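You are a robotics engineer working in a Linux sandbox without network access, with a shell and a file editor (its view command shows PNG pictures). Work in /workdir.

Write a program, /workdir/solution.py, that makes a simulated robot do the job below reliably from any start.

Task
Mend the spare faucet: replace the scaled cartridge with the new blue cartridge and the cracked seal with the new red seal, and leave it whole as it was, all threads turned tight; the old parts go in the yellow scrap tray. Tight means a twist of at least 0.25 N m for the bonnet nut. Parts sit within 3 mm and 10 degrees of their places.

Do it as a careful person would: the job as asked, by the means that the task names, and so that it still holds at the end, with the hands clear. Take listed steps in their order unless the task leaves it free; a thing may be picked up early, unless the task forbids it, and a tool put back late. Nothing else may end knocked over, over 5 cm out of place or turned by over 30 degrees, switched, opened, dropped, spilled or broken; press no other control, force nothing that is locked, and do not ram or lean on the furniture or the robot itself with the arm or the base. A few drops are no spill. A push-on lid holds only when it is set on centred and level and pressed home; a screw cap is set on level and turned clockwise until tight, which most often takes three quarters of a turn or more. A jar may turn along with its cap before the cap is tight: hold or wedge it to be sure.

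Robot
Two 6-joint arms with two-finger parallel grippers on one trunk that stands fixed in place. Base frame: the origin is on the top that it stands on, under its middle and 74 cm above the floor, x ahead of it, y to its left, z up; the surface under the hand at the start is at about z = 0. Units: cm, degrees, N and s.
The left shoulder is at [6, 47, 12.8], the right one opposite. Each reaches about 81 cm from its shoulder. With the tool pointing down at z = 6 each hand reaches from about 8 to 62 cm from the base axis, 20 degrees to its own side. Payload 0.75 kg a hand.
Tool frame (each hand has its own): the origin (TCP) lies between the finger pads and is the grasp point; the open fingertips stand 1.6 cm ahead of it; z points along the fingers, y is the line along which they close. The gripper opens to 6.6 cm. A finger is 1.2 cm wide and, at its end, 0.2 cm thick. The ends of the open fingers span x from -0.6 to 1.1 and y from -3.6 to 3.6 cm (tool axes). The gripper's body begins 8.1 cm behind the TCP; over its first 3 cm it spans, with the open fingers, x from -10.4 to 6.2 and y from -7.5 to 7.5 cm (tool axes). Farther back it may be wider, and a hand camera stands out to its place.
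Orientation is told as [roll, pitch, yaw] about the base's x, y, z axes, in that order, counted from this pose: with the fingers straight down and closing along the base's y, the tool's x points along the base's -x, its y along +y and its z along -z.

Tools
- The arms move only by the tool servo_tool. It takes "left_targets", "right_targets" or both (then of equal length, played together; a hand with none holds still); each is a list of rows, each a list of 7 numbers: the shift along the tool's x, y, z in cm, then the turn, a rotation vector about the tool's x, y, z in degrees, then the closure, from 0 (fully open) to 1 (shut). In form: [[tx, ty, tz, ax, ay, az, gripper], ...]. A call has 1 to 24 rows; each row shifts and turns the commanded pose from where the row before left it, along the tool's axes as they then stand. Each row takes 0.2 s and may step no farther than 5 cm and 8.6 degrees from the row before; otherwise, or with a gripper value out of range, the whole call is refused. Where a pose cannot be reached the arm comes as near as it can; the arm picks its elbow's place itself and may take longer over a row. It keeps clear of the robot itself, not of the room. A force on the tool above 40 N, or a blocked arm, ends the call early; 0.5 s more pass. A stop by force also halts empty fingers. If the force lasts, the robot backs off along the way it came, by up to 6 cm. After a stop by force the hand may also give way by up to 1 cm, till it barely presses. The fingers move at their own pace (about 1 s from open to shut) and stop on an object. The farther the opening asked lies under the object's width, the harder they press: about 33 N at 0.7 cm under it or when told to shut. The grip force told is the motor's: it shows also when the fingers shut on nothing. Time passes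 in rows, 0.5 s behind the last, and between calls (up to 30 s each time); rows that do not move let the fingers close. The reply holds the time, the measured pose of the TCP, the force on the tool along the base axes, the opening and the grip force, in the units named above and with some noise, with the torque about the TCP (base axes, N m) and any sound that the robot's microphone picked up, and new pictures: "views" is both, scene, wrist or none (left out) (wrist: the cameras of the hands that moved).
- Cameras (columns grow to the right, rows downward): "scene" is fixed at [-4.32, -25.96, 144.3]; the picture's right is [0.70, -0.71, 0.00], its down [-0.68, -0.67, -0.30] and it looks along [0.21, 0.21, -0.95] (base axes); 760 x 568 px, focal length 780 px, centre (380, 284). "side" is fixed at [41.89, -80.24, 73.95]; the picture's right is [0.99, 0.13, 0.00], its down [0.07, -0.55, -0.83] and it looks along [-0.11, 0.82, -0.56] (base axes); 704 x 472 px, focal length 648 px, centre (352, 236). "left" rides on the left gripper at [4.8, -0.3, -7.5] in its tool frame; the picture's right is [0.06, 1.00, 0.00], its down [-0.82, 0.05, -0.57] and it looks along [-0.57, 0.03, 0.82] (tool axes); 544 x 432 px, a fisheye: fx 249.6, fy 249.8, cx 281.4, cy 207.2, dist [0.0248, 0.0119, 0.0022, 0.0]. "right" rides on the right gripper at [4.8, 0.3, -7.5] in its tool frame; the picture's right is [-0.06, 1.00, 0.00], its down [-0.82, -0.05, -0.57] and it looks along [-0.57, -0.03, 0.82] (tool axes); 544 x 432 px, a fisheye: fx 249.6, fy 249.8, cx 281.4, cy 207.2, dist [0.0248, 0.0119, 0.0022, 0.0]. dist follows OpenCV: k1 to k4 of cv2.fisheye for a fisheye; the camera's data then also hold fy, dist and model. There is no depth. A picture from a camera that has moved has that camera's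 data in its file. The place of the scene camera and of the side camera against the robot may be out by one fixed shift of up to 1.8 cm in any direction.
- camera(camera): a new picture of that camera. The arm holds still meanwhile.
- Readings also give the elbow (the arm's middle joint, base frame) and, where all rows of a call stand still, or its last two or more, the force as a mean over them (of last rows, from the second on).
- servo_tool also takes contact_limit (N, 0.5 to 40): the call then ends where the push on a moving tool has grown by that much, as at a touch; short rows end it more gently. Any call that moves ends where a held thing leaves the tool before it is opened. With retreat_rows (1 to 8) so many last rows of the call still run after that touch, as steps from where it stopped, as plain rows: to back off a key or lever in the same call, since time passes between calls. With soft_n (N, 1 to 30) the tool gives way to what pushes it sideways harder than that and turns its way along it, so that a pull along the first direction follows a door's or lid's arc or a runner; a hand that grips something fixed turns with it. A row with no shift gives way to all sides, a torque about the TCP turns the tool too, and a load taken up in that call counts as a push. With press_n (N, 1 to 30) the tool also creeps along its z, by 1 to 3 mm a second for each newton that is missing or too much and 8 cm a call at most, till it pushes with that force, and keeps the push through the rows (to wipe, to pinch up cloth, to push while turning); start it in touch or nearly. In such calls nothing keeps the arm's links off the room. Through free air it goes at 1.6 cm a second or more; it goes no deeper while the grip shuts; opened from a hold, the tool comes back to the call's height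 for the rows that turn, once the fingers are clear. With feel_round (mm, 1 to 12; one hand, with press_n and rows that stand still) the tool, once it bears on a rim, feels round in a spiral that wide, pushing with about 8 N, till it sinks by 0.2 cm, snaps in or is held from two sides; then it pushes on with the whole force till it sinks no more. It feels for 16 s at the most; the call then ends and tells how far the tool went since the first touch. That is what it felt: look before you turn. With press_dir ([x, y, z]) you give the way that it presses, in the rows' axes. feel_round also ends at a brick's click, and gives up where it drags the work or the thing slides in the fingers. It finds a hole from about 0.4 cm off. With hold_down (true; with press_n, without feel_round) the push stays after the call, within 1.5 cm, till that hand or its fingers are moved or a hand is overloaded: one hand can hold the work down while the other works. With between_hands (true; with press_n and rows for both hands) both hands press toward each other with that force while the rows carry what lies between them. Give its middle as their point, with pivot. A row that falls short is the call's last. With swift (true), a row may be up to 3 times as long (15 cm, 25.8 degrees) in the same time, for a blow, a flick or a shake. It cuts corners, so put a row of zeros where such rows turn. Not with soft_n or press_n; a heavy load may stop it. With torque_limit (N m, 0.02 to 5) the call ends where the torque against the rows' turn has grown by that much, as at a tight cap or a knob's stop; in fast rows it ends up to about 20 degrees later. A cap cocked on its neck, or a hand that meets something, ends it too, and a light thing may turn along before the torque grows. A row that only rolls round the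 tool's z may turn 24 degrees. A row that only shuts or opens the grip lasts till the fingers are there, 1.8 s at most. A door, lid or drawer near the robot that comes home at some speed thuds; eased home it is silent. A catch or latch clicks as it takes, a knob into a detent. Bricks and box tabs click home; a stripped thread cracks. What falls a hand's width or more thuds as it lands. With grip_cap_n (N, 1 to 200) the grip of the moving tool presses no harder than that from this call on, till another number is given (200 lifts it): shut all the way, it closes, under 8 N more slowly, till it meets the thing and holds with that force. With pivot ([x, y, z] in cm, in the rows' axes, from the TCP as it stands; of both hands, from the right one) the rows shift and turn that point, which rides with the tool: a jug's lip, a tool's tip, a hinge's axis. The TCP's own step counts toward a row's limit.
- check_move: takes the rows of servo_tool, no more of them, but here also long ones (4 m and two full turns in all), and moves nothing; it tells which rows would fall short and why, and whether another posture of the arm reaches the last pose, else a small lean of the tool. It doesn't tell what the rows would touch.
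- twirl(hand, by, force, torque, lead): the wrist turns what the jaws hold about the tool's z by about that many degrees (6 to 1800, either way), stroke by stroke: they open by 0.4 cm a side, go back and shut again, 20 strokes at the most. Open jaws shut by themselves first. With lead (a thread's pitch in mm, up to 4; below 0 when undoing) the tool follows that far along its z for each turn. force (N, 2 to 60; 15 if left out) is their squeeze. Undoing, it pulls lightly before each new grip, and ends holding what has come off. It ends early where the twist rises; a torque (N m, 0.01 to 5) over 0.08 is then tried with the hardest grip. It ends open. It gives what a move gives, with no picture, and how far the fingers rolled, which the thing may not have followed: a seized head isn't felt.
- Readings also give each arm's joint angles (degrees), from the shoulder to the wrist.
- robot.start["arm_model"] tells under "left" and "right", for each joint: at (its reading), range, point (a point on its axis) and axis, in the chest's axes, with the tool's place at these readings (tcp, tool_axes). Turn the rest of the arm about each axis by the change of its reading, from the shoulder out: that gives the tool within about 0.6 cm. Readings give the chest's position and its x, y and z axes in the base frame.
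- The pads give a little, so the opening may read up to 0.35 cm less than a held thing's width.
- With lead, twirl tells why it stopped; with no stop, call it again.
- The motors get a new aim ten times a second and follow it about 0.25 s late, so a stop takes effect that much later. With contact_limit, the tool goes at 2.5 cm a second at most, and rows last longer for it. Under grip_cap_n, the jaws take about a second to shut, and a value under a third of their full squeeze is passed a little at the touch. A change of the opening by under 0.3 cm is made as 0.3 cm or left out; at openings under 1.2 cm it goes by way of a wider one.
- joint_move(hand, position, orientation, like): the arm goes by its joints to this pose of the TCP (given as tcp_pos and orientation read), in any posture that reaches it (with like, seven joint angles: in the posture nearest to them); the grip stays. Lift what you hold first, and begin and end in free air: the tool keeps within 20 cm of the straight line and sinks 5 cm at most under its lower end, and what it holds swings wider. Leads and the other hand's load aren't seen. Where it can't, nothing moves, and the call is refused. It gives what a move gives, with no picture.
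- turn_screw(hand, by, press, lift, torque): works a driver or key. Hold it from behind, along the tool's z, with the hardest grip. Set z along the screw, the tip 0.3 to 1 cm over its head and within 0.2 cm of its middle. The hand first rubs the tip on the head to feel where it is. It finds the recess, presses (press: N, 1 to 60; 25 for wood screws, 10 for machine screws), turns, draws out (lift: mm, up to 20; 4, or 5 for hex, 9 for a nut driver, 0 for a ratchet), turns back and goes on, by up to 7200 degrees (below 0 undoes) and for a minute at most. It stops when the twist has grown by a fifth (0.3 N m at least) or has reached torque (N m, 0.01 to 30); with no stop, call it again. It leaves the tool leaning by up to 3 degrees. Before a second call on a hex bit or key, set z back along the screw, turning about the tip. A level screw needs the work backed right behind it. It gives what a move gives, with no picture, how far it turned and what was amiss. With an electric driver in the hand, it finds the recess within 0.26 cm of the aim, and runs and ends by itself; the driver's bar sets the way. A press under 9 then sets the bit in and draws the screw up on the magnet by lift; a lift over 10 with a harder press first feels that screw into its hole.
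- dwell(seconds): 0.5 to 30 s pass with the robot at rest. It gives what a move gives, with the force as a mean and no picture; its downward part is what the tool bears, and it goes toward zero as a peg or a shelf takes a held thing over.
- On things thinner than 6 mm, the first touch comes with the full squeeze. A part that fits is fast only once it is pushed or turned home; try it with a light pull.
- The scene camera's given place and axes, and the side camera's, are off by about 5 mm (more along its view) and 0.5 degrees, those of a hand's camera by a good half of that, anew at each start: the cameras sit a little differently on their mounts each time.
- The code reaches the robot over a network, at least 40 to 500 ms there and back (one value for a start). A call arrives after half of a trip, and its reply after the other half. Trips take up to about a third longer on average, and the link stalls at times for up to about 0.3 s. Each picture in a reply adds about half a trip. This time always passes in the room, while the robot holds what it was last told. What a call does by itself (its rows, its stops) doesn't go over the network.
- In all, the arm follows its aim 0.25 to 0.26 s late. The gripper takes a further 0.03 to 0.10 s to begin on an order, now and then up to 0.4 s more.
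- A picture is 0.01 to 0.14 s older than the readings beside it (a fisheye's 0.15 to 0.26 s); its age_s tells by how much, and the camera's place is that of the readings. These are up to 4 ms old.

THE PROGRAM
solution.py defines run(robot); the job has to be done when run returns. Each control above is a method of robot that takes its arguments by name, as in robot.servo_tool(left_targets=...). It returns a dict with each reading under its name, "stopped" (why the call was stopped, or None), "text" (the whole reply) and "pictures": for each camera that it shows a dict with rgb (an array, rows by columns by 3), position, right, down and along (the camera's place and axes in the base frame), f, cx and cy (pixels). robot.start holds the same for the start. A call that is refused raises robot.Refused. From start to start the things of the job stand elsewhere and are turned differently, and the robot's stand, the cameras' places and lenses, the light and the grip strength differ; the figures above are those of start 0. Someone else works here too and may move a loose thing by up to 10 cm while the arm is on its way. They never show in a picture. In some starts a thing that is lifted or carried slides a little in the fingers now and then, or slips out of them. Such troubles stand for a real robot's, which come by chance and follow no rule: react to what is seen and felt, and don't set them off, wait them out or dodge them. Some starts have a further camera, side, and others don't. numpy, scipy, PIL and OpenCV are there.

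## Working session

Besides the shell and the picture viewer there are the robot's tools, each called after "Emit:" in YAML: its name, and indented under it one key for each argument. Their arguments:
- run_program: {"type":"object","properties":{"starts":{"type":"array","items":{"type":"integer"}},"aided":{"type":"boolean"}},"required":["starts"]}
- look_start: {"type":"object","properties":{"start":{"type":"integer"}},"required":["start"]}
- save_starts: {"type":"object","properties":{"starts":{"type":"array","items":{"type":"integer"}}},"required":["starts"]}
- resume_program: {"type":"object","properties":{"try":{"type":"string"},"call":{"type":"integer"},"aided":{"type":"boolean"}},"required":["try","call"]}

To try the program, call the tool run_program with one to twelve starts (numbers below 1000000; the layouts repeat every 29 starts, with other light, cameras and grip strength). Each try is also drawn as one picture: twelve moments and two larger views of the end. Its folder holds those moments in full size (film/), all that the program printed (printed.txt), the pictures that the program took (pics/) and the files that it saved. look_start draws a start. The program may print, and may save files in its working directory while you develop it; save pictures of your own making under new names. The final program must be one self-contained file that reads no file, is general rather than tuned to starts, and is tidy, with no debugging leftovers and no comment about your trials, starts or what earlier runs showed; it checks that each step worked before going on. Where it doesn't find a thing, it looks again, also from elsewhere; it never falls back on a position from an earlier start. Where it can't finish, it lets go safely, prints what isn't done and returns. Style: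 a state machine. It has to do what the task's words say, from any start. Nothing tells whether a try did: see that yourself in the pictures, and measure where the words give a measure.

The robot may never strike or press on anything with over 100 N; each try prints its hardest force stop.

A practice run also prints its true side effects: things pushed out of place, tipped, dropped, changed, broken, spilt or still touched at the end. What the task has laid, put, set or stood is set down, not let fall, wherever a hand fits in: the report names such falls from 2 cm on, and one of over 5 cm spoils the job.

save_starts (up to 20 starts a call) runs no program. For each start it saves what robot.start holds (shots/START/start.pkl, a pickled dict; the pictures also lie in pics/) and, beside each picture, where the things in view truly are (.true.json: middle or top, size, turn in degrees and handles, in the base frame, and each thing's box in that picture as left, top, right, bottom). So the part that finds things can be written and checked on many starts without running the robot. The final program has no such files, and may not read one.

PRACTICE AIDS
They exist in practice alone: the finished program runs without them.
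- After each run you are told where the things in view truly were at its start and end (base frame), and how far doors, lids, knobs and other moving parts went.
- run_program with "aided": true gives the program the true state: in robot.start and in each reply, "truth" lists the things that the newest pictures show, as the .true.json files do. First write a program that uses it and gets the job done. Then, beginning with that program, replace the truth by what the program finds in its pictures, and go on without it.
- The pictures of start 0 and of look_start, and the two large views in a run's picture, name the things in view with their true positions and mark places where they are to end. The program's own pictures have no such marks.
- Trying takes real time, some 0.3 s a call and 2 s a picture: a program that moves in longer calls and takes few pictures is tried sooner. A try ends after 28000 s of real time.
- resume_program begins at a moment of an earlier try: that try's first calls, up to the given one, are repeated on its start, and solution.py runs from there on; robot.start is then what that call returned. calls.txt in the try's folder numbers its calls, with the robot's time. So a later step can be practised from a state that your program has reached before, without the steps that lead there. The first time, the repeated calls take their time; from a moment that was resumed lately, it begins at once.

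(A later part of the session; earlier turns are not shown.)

```bash
cd /workdir; ls; wc -l src/*.py
```

```text
__pycache__
board.py
build.py
bundle.py
calib.py
calls.py
cases.pkl
cmd_.py
data.py
dev_drop.py
dev_head.py
dev_slip.py
dev_tail.py
dims.pkl
dims.py
dims2.pkl
e1.py
e2.py
e3.py
e4.py
e5.py
e6.py
e7.py
e8.py
e9.py
ed.py
exp1.py
exp2.py
exp3.py
exp4.py
exp5.py
fake.py
fing.py
fr.py
kin.py
lg.py
lib.py
logs.py
mont.py
old
pics
plot.py
pr.py
pr2.py
pr3.py
pr4.py
pr5.py
pr6.py
pr7.py
pr8.py
pr9.py
res.pkl
runs
sec.sh
shots
show.sh
simarm.py
solution.py
src
start0
sysid.py
sysid2.py
t1.py
t10.py
t11.py
t12.py
t13.py
t14.py
t15.py
t16.py
t17.py
t18.py
t19.py
t2.py
t20.py
t21.py
t22.py
t23.py
t24.py
t25.py
t26.py
t27.py
t28.py
t29.py
t3.py
t30.py
t31.py
t32.py
t33.py
t34.py
t35.py
t36.py
t37.py
t38.py
t39.py
t4.py
t40.py
t41.py
t42.py
t43.py
t44.py
t45.py
t46.py
t47.py
t48.py
t49.py
t5.py
t50.py
t51.py
t6.py
t7.py
ts.py
v1.py
v2.py
vis.py
   299 src/a_base.py
   171 src/b_solids.py
   162 src/c_board.py
   327 src/d_arm.py
   432 src/e_bench.py
   483 src/f_hand.py
   310 src/g_job.py
  2184 total
```

```bash
cd /workdir; cat src/f_hand.py
```

```text
# ---------------------------------------------------------------- handling the parts

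def clearance(tool, opening, things):
    """How far the points stay from the hand, taken as boxes (x from, x to, half width, z from, z to),
    and how far its body stays from the board and, on its way in, from the leaflet that leans behind that."""
    half = opening / 2
    x0, x1, wide, z0, z1 = vec([-0.3, 1.0, half + 0.55, 1.1, 1.6], [-0.4, 1.0, half + 0.9, 0.6, 1.1],
                               [-0.6, 1.1, half + 1.35, -0.1, 0.6], [-0.8, 1.2, half + 1.85, -0.9, -0.1],
                               [-1.5, 1.8, half + 3.0, -2.8, -0.9], [-2.5, 2.5, half + 4.2, -8.1, -2.8],
                               [2.5, 6.4, 2.2, -8.1, -7.0], [-10.4, 6.2, 7.5, -18.0, -8.1], [-6, 6, 6, -26, -18]).T
    x, y, z = tool.local(things[level_length(things - tool.back(10).p) < 17]).T[..., None]
    gaps = np.maximum([np.maximum(x0 - x, x - x1), np.abs(y) - wide, np.maximum(z0 - z, z - z1)], 0)
    body = np.vstack([tool.place(HAND_BODY), tool.back(7).place(HAND_BODY)])
    floor, wall = tool.place(HAND_CORNERS)[:, 2] - BOARD[4], BOARD[1] + 3 - body @ vec(1, 0, -0.35)
    return min(np.sqrt((gaps ** 2).sum(0).min(initial=99)), floor.min(), wall.min())


class Hand(Arm):
    """An arm that finds, takes, sets down and fits parts."""

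    def lean(self):
        """How far the tool has to lean to reach over the faucet."""
        return float(np.clip(20 + 1.8 * (level_length(self.bench.faucet.p - self.shoulder()) - 55), 20, 36))

    def facing(self):
        return self.outward(self.bench.faucet.p) - self.bench.faucet.yaw

    def working_grasps(self, part):
        """The grasps by which a part goes on or off the faucet. The first one leaves a round part turned as it was."""
        headings = {LEVER: [0], CARTRIDGE: [-90 * self.sign]}.get(part.solid, self.facing() + np.arange(0, 360, 15))
        return [part.grasp(heading, self.lean()) for heading in headings]

    def hover(self, tool):
        return next((tool.back(distance) for distance in (8.5, 6.5) if self.reaches(tool.back(distance))), tool.back(4.5))

    def choose(self, options, but=None, merits=0.0, spare=4):
        """Each option is a list of tool poses with their openings. Returns the index of the one with the most room and the least twist
        among those that the arm can reach, or None."""
        things = self.bench.obstacles(but)
        rooms = np.array([min(clearance(tool, opening, things) for tool, opening in option) for option in options])
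        twists = np.array([max(abs(self.twist(tool)) for tool, _ in option) for option in options])
        refusals = 0
        for k in np.argsort(0.005 * twists - np.minimum(rooms, 1.5) - merits):
            tools = [tool for tool, _ in options[k]]
            if rooms[k] > 0.1 and refusals < 12 and all(self.reaches(tool.back(up), spare) for tool in tools for up in (0, 5)):
                if self.may_pass(self.route(tools[0].back(5)) + tools[:1]):
                    dbg("  chose", k, "of", len(options), "room %.1f twist %.0f" % (rooms[k], twists[k]))  # DEV
                    return k
                refusals += 1
        return None

    # ---- looking

    def viewpoint(self, p, distance, turn=0, height=2.0):
        """A tool pose that looks down onto a place, or None."""
        tools = [Pose(vec(p[0], p[1], height), attitude(self.outward(p) + turn + swing, lean)).back(distance + more)
                 for more in (0, 5, 10) for lean in (10, 25, 40) for swing in (0, -30, 30, -60, 60)]
        k = self.choose([[(tool, FULL_OPEN + 3)] for tool in tools], merits=-0.1 * np.arange(len(tools)))
        return None if k is None else tools[k]

    def overlook(self, p, distance, turn=0):
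        tool = self.viewpoint(p, distance, turn)
        if tool is None:
            raise Trouble("the %s hand gets no view of %s" % (self.side, np.round(p[:2])))
        return self.travel(tool, look=True)

    def over_faucet(self):
        """A view of the faucet from close above."""
        tool = self.bench.axis() @ Pose(UP * 16, attitude(self.facing(), self.lean()))
        view = self.travel(tool.back(4), look=True)
        self.renew(view)
        return view

    def renew(self, view):
        """Sights the held part and the faucet."""
        if self.held and not self.bench.sight_held(view, self):
            raise Trouble("the %s is not seen in the hand" % self.held.name)
        if not self.bench.sight_faucet(view, self.held.bulk(self.pose()) if self.held else Solid()):
            raise Trouble("the faucet is not seen where it was")

    def find(self, part):
        """Looks for a part where it was last, then round about from two sides, then over this hand's side of the bench."""
        bench, last = self.bench, [part.pose.place(part.middle)] if part.pose else []
        note("find " + part.name, self)  # DEV
        self.closure, part.beyond = 0.0, None
        at_faucet = last and level_length(last[0] - bench.faucet.p) < 7
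        if at_faucet:
            view = self.over_faucet()
            if part.solid is SEAL:
                foot, share = part.seat, bench.sight_seal(view, part)
            else:
                foot, share = bench.gauge(view, part, part.seat, bench.top(), slack=3.0)
            if share > 0.33:
                part.where, part.pose = "faucet", upright(z=foot)
                return
        if last and self.confirm(part, last[0]) or at_faucet and self.confirm(part, bench.faucet.p, TopSearch):
            return
        areas = [vec(x, y * self.sign, 0) for x, y in ((4, 16), (-10, 18), (-8, 36), (8, 34), (-12, 0), (10, 0), (2, -16))]
        for centre, turn in [(p, turn) for p in last for turn in (-40, 40)] + [(p, 0) for p in areas]:
            tool = self.viewpoint(centre, 22, turn)
            if tool is None:
                continue
            view = self.travel(tool, look=True)
            if part.new and any(self.confirm(part, lead) for lead in bench.tinted_spots([view], part)):
                return
            lead = Search(bench, part).add(view, (centre + view.pose.p) / 2, 18)
            if lead.share > 0.3 and self.confirm(part, lead.pose.place(part.middle)):
                return
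        part.beyond = self.side
        raise Trouble("the %s hand does not find the %s" % (self.side, part.name))

    def confirm(self, part, p, kind=Search):
        """Looks for a part at a place from close by, and from further sides till there is no doubt. Tells whether it is there."""
        search = kind(self.bench, part)
        for tool in filter(None, (self.viewpoint(p, 9 + part.height, turn, search.height) for turn in (0, 65, -65))):
            found = search.add(self.travel(tool, look=True), p, 4)
            p, trust = found.pose.place(part.middle), found.share + 0.1 * part.new
            if trust > (0.6 + found.leaning, 0.5, 0.37)[len(search.views) - 1]:
                spin = part.pose.yaw - found.pose.yaw if part.pose and not part.symmetry else 0  # a round part shows no turn
                part.where, part.pose = "loose", found.pose @ upright(yaw=spin)
                return True
            if trust < (0.25 * (kind is Search), 0.32, 1)[len(search.views) - 1]:
                break
        return False

    def find_tray(self):
        tray = self.bench.tray
        for centre, turn in [(tray.pose.p, turn) for turn in (0, 50) if tray.pose] + [(vec(x, 20, 0), 0) for x in (6, -6)]:
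            if self.bench.search_tray(self.overlook(centre, 19, turn)):
                return
        raise Trouble("the tray is not to be found")

    def find_lug(self, part):
        """Looks at a standing cartridge from side after side till its lug stands out, and turns the part's pose to it."""
        sightings, nearest = [], self.outward(part.pose.p) - part.pose.yaw
        for heading in sorted(range(0, 360, 90), key=lambda heading: abs(wrap(heading - nearest))):
            tools = [part.pose @ part.grasp(heading, lean).back(distance) for distance in (3.5, 6) for lean in (25, 15)]
            k = self.choose([[(tool, part.opening)] for tool in tools], part, -0.3 * np.arange(len(tools)))
            if k is not None:
                self.closure = 1 - part.opening / FULL_OPEN
                view = self.travel(tools[k], look=True)
                self.sight(view, part)
                sightings += [(self.bench.sight_lug(view, part.pose @ upright(yaw=yaw)), yaw) for yaw in (heading - 90, heading + 90)]
                if max(sightings)[0] > 0.22:
                    break
        part.pose = part.pose @ upright(yaw=max(sightings, default=(0, 0))[1])

    def sight(self, view, part, **options):
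        """Renews the place of a part that the hand is making for."""
        if part.where == "faucet":
            self.renew(view)
        elif not self.bench.sight_loose(view, part, **options):
            part.where = None
            raise Trouble("the %s is not where it was" % part.name)

    # ---- taking and setting down

    def off_ground(self, tool):
        """The pose, raised as far as it takes to keep the fingertips out of the ground."""
        tips = tool.place(FINGERTIPS * [1, 0, 1])
        return tool.plus(max(self.bench.ground(tips[0]) - tips[:, 2].min(), 0) * UP)

    def choose_grasp(self, part, grasps, later=()):
        """The best of the grasps for a loose part, or None. The first one is preferred, and so are those that
        come from the same side as one that is to be made later, and those that have not failed before."""
        tools = [self.off_ground(part.pose @ grasp) for grasp in grasps]
        merits = [grasp.merit + 0.5 * (grasp is grasps[0]) + 2 * max((grasp.R[:, 2] @ other.R[:, 2] for other in later), default=0)
                  - sum(tool.near(missed, 1.5, 20) for missed in self.misses) for grasp, tool in zip(grasps, tools)]
        k = self.choose([[(tool, grasp.opening)] for grasp, tool in zip(grasps, tools)], part, merits)
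        return None if k is None else Grasp(part.pose.inverse() @ tools[k], grasps[k].width, grasps[k].opening, square=grasps[k].square)

    def approach(self, part, grasp):
        """Brings the open hand to a grasp, sighting the part twice on the way."""
        self.closure, self.grasp = 1 - grasp.opening / FULL_OPEN, grasp
        self.sight(self.travel(self.hover(self.bench.pose_of(part) @ grasp), look=True), part)
        self.sight(self.move((self.bench.pose_of(part) @ grasp).back(2.8), look=True), part, enough=0.22)
        self.move(self.bench.pose_of(part) @ grasp, step=1.0)
        self.settle(self.bench.pose_of(part) @ grasp, 0.12)

    def seize(self, part, grasp, least, most):
        """Shuts the hand, which then holds the part if the width is within these bounds."""
        pose, nominal = self.bench.pose_of(part), grasp.square.inverse()
        shift = self.pose().local(pose.p) - nominal.p
        width = self.grip(0, grip_cap_n=part.squeeze)
        note("seized " + part.name, self)  # DEV
        if least < width < most:
            part.where, part.pose = "hand", nominal.plus(shift * [1, 0, 1])
            part.up, part.detour, part.wanted, part.fell = pose.R[2], False, [], True
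            self.held, self.held_width = part, width
        else:
            self.grip(grasp.opening)

    def take(self, part, grasp):
        """Takes hold of a part. For a flat one the fingertips go right down onto the ground. A seal with nothing
        inside it squashes, so the grip on the new one is then eased till it is nearly round."""
        if grasp is None:
            part.where, part.beyond = None, self.side
            raise Trouble("the %s hand cannot get at the %s" % (self.side, part.name))
        self.misses.append(self.bench.pose_of(part) @ grasp)
        try:
            self.approach(part, grasp)
            pad = (self.bench.pose_of(part) @ grasp).place(part.pad)
            if pad[2] < self.bench.ground(pad) + 0.7:
                self.sink(self.pose().plus(-0.3 * UP), unload=False)
            self.seize(part, grasp, 0.35 * grasp.width if part.solid is SEAL else max(grasp.width - 0.6, 0.25), grasp.width + 0.4)
        finally:
            if part.where == "loose":
                part.where = None
        if self.held is None:
            part.where, part.pose = None, self.bench.pose_of(part)
            self.move(self.pose().back(4))
            raise Trouble("the %s was missed" % part.name)
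        self.misses.pop()
        if part.new and self.squashes() and grasp.width == part.width:
            self.grip(part.width - 0.4)

    def peel(self, seal, cartridge):
        """Lifts a seal off the cartridge, which is just as wide. The leaning fingers feel their way down, so that
        their lowest corners pinch the seal alone; a short lift shows whether the cartridge stays."""
        bench, R = self.bench, attitude(self.facing(), max(self.lean(), 30))
        stood = seal.pose

        def grasp(height):
            return Grasp(Pose(rot_z(self.facing()) @ vec(0.1, 0, height) - R @ TIP, R), seal.width, seal.opening)

        def reach(height):
            tool = bench.axis() @ stood @ grasp(height)
            self.grip(3.7)
            for _ in range(3):
                self.settle(tool, 0.17, 0.14)
                self.swing(WRIST, tool.p[2] - self.pose().p[2])
                if -0.4 < (self.pose().p - tool.p) @ rot_z(tool.yaw)[:, 0] < 0.24:
                    break
            note("reached %.2f: %s" % (height, self.pose().p - tool.p), self)  # DEV
            return height + self.pose().p[2] - tool.p[2]

        self.approach(seal, grasp(0.7))
        self.renew(self.look())
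        for height in np.arange(0.6, -0.7, -0.12):
            top = reach(height)
            if self.grip(2.3, grip_cap_n=seal.squeeze) > 2.55:
                break
        for depth in vec(0.18, 0.06, -0.06) + 0.08 * seal.fell:
            self.seize(seal, grasp(reach(top - depth)), 2.55, 3.2)
            if self.held is None:
                break
            start = self.pose().p[2]
            self.swing(SHOULDER, 1.8)
            view = self.look()
            bench.sight_held(view, self)
            foot, share = bench.gauge(view, cartridge, cartridge.seat, cartridge.seat + 1.8, seal.bulk(self.pose()))
            if foot - cartridge.seat < 0.5 * (self.pose().p[2] - start) or share < 0.2:
                return self.pull_off()
            self.lower(start + 0.1)
            self.release("faucet")
            seal.pose = stood
        seal.where, seal.pose = None, bench.pose_of(seal)
        raise Trouble("the %s does not come off alone" % seal.name)

    def carried(self):
        return self.pose() @ self.held.pose

    def raise_by(self, height, step=0.7):
        view = self.move(self.pose().plus(height * UP), step=step, look=True)
        self.bench.sight_held(view, self)
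        return view

    def lift(self, height=3.0):
        """Lifts the loose part that was just taken. What lies under the spout is first drawn out sideways."""
        faucet = self.bench.faucet
        points, side = faucet.local(self.carried().place(self.held.points)), np.sign(faucet.local(self.pose().back(2).p)[1])
        if (inside(UNDER_SPOUT, points) & (points[:, 2] < UNDER_SPOUT[4])).any():
            way_out = UNDER_SPOUT[3] - (side * points[points[:, 0] > UNDER_SPOUT[0], 1]).min()
            self.move(self.pose().plus(side * way_out * faucet.R[:, 1] + 0.5 * UP), step=0.7)
        self.raise_by(height)

    def pull_off(self):
        """Draws the held part straight up off the faucet."""
        self.raise_by(self.bench.top() + 1.0 - self.carried().p[2])
        note("pulled off", self)  # DEV

    def take_off(self, part):
        self.take(part, self.working_grasps(part)[0])
        self.pull_off()

    def release(self, where):
        """Opens the hand; the part stays on the faucet or loose."""
        part, pose, self.held = self.held, self.carried(), None
        part.where, part.pose = where, upright(z=self.bench.axis().local(pose.p)[2]) if where == "faucet" else pose
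        self.grip(self.grasp.opening)

    def choose_place(self, spots, up, grasps):
        """The best pose for the held part on one of the spots at which all these grasps can be made, or None.
        For want of room it may rest on the old seal."""
        part, bench = self.held, self.bench
        stance, things = part.stance(up), [cKDTree(bench.obstacles(but)[:, :2]) for but in (None, bench.old_seal)]
        others = np.array([bench.faucet.p] + [other.pose.p for other in bench.at("loose")])
        places, merits = [], []
        for p in spots:
            for swing in range(-150, 151, 30):
                place = upright(*p, self.outward(p) + swing - (stance @ grasps[-1]).yaw) @ stance
                points = place.place(part.points)
                room, needed_room = (tree.query(points[:, :2])[0].min() for tree in things)
                on_table = not inside(BOARD, points, -0.6).any()
                if needed_room > 0.6 and (bench.in_tray(points).all() if bench.in_tray(p) else on_table or inside(BOARD, points, 0.3).all()):
                    places.append(place)
                    apart, far = level_length(others - p).min(), level_length(p - self.shoulder())
                    merits.append(0.5 * min(room, 2.0) + 0.04 * min(apart, 12) - 0.05 * max(far - 44, 0) - 2 * on_table - 4 * (room < 0.6))
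        options = [[(self.off_ground(place @ grasp), grasp.opening) for grasp in grasps] for place in places]
        k = self.choose(options, merits=merits, spare=10)
        return None if k is None else places[k]

    def put(self, spots):
        """Sets the held part down on the best of the spots."""
        part, bench = self.held, self.bench
        grasp = Grasp(part.pose.inverse(), self.held_width, self.grasp.opening)
        plans = [(part.up, [grasp, wanted]) for wanted in part.wanted] + [(part.up, [grasp]), (self.carried().R[2], [grasp])]
        place = next(filter(None, (self.choose_place(spots, *plan) for plan in plans)), None)
        if place is None:
            raise Trouble("there is no room to set the %s down" % part.name)
        view = self.travel(self.eased((place @ grasp).plus(7 * UP)), look=True)
        bench.sight_held(view, self)
        if not part.pose.near(grasp.inverse(), 1.5, 12):
            raise Trouble("the %s has slid in the fingers" % part.name)
        if bench.in_tray(place.p):
            place = bench.tray.pose.inverse() @ place
            if not bench.sight_loose(view, bench.tray):
                raise Trouble("the tray is not where it was")
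            place = bench.tray.pose @ place
        bench.snags.append(place.place(part.middle))
        tool = self.off_ground(place @ part.pose.inverse())
        self.move(tool.plus(0.9 * UP), step=2.0)
        self.settle(tool.plus(0.9 * UP), 0.25, 0.4, tries=2)
        part.fell = False
        if self.sink(tool.plus(-0.4 * UP), 0.65) > 1.1:
            part.fell = True
            raise Trouble("the %s does not come down on its spot" % part.name)
        note("down " + part.name, self)  # DEV
        bench.snags.pop()
        self.release("loose")
        part.pose = place.plus((part.pose.p - place.p) * [1, 1, 0])
        if not bench.sight_loose(self.move(self.pose().back(5), step=2.0, look=True), part, 0.3):
            part.where = None

    # ---- fitting

    def fitting(self, foot, outward=0.0):
        """The tool's pose that holds the part upright over the faucet's axis, with its foot at this height."""
        held = self.held.pose.inverse()
        if not -5 < np.degrees(np.arctan2(-held.R[2, 0], -held.R[2, 2])) < 48:
            raise Trouble("the %s has turned in the fingers" % self.held.name)
        place = rot_z(self.facing()) @ vec(outward, 0, foot)
        return self.bench.axis() @ upright(*place, 0 if self.held.symmetry else self.facing() - held.yaw) @ held

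    def gone_in(self):
        """Tells by a new view whether the held part has gone into its place."""
        self.renew(self.look())
        foot = self.bench.axis().local(self.carried().p)
        dbg("  foot", foot)  # DEV
        return foot[2] < self.held.sunk and level_length(foot) < 0.5

    def centre(self, foot, outward, tolerance):
        for tries_left in range(3, -1, -1):
            goal = self.fitting(foot, outward)
            miss = (goal @ self.held.pose).p - self.carried().p
            dbg("  centre", foot, -miss)  # DEV
            slack = tolerance + 0.2 * (tries_left == 0)
            if level_length(miss) < slack and abs(miss[2]) < 0.15 + 1.5 * slack:
                return
            if tries_left:
                self.settle(goal, 0.6 * tolerance, 0.1 + tolerance, tries=3)
                self.renew(self.look())
        raise Trouble("the %s does not come to rest over the faucet" % self.held.name)

    def come_over(self, outward=0.0):
        """Brings the held part in over the faucet, and down to just above where it has to enter."""
        entry, clear = self.held.entry, self.bench.top() + 1.2
        self.renew(self.travel(self.fitting(clear + 0.3, -4), look=True))
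        self.settle(self.fitting(clear + 0.1, -4), 0.6, 0.4, tries=2)
        for foot in np.linspace(clear, entry + 1.1, 1 + int((clear - entry + 1.8) / 3.3)):
            self.renew(self.move(self.fitting(foot), step=1.2, look=True))
            self.centre(foot, 0.0, 0.2)
        self.centre(entry + 0.45, outward, 0.08)

    def fit(self):
        """Lowers the held part onto the faucet till it has gone in, and lets it go there."""
        part = self.held
        self.come_over()
        self.swing(SHOULDER, -1.25, touching=True, contact_limit=22)
        note("nodded " + part.name, self)  # DEV
        self.sink(self.fitting(part.sunk - 0.9))
        note("sunk " + part.name, self)  # DEV
        for options in (dict(force=8), dict(force=12, feel_round=4), None):
            if self.gone_in():
                self.press(6)
                return self.release("faucet")
            if options:
                self.press(**options)
                note("pressed %s" % options, self)  # DEV
        raise Trouble("the %s does not go onto the faucet" % part.name)

    def slip_over(self):
        """Works the held seal over the cartridge's collar: its far side dips in first, and drawn inward it
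        lets the near side follow. A squashed one is let go on the collar, to spring open over it."""
        seal, squashed = self.held, self.squashes()
        self.come_over(0.0 if squashed else 0.25)
        lift, inward = self.fitting(0).p[2], -rot_z(self.facing())[:, 0]
        self.lower(lift + seal.entry - 0.1)
        note("hooked %s" % self.bench.axis().local(self.carried().p), self)  # DEV
        if not squashed:
            draw = self.arc(WRIST, (self.fitting(0, -0.4).p - self.pose().p) @ inward, inward)
            drop = self.arc(SHOULDER, lift + seal.sunk - self.pose(self.q + draw[-1]).p[2])
            self.follow(self.q + np.vstack([draw, draw[-1], draw[-1] + drop]), touching=True)
        note("lowered %s" % self.bench.axis().local(self.carried().p), self)  # DEV
        self.release("faucet")

    def tamp(self, part, opening, force):
        """Presses a part home from above with the fingertips. They give way outward under the load,
        the less so the more upright they are."""
        spot = rot_z(self.facing()) @ vec(-0.007 * force, 0, part.pose.p[2] + part.height)

        def touching(lean, height):
            R = attitude(self.facing(), lean)
            return self.bench.axis() @ Pose(spot + height * UP - R @ TIP, R)

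        lean = next((lean for lean in range(0, 36, 4) if self.reaches(touching(lean, 1.5), 6)), 36)
        self.renew(self.move(self.pose().at_height(touching(lean, 1.5).p[2]), touching(lean, 1.2), step=1.5, look=True))
        self.grip(opening, grip_cap_n=200)
        self.settle(touching(lean, 0.6), 0.12, 0.35)
        self.swing(SHOULDER, touching(lean, -0.2).p[2] - self.pose().p[2], contact_limit=22)
        self.press(force)
        note("tamped %s %d" % (part.name, force), self)  # DEV
        self.move(self.eased(self.pose().plus((1.5 + force / 12) * UP)), step=0.7)
        note("unloaded", self)  # DEV
        self.closure = 0.0

    def proud(self, part):
        """Backs off, and returns how far a part on the faucet stands above its seat."""
        view = self.over_faucet()
        foot, share = self.bench.gauge(view, part, part.seat, part.sunk + 0.6)
        if share < 0.27:
            foot, share = self.bench.gauge(view, part, part.seat, part.sunk + 0.6, slack=3.0)
        if share < 0.27:
            part.where, part.pose = None, self.bench.pose_of(part)
            raise Trouble("the %s is not seen on the faucet" % part.name)
        part.pose = upright(z=foot)
        return foot - part.seat

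    # ---- turning the nut

    def above_nut(self):
        """Poses from which the hand comes down round the nut, straightening as it goes."""
        return [self.bench.axis() @ Pose(UP * z, attitude(self.facing(), lean)) for z, lean in ((18.5, 15), (15.0, 4), (12.6, 0))]

    def enter_nut(self):
        self.closure = 1 - self.bench.nut.opening / FULL_OPEN
        self.renew(self.travel(self.above_nut()[0], look=True))
        self.move(*self.above_nut()[1:], step=1.5)

    def leave_nut(self):
        self.grip(self.bench.nut.opening)
        self.roll(0)
        self.move(*self.above_nut()[1::-1], step=1.5)

    def regrip_nut(self, angle):
        """Opens, rolls the wrist to the angle, centres it and grips anew; returns the height of the nut's foot."""
        nut = self.bench.nut
        if self.closure > 0.99:
            self.grip(nut.opening)
        if not self.roll(angle, look=True):
            raise Trouble("the hand does not roll freely round the nut")
        view = self.look(self.reply["pictures"][self.side])
        self.renew(view)
        foot, share = self.bench.gauge(view, nut, nut.pose.p[2], nut.pose.p[2])
        if share > 0.3:
            nut.pose = upright(z=foot)
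        self.settle(Pose(self.above_nut()[2].p, attitude(self.pose().yaw)), 0.1, 0.3, tries=2)
        if abs(self.grip(0, grip_cap_n=200) + 0.1 - nut.width) > 0.5:
            raise Trouble("the nut is not between the fingers")
        note("regripped", self)  # DEV
        return nut.pose.p[2]
```

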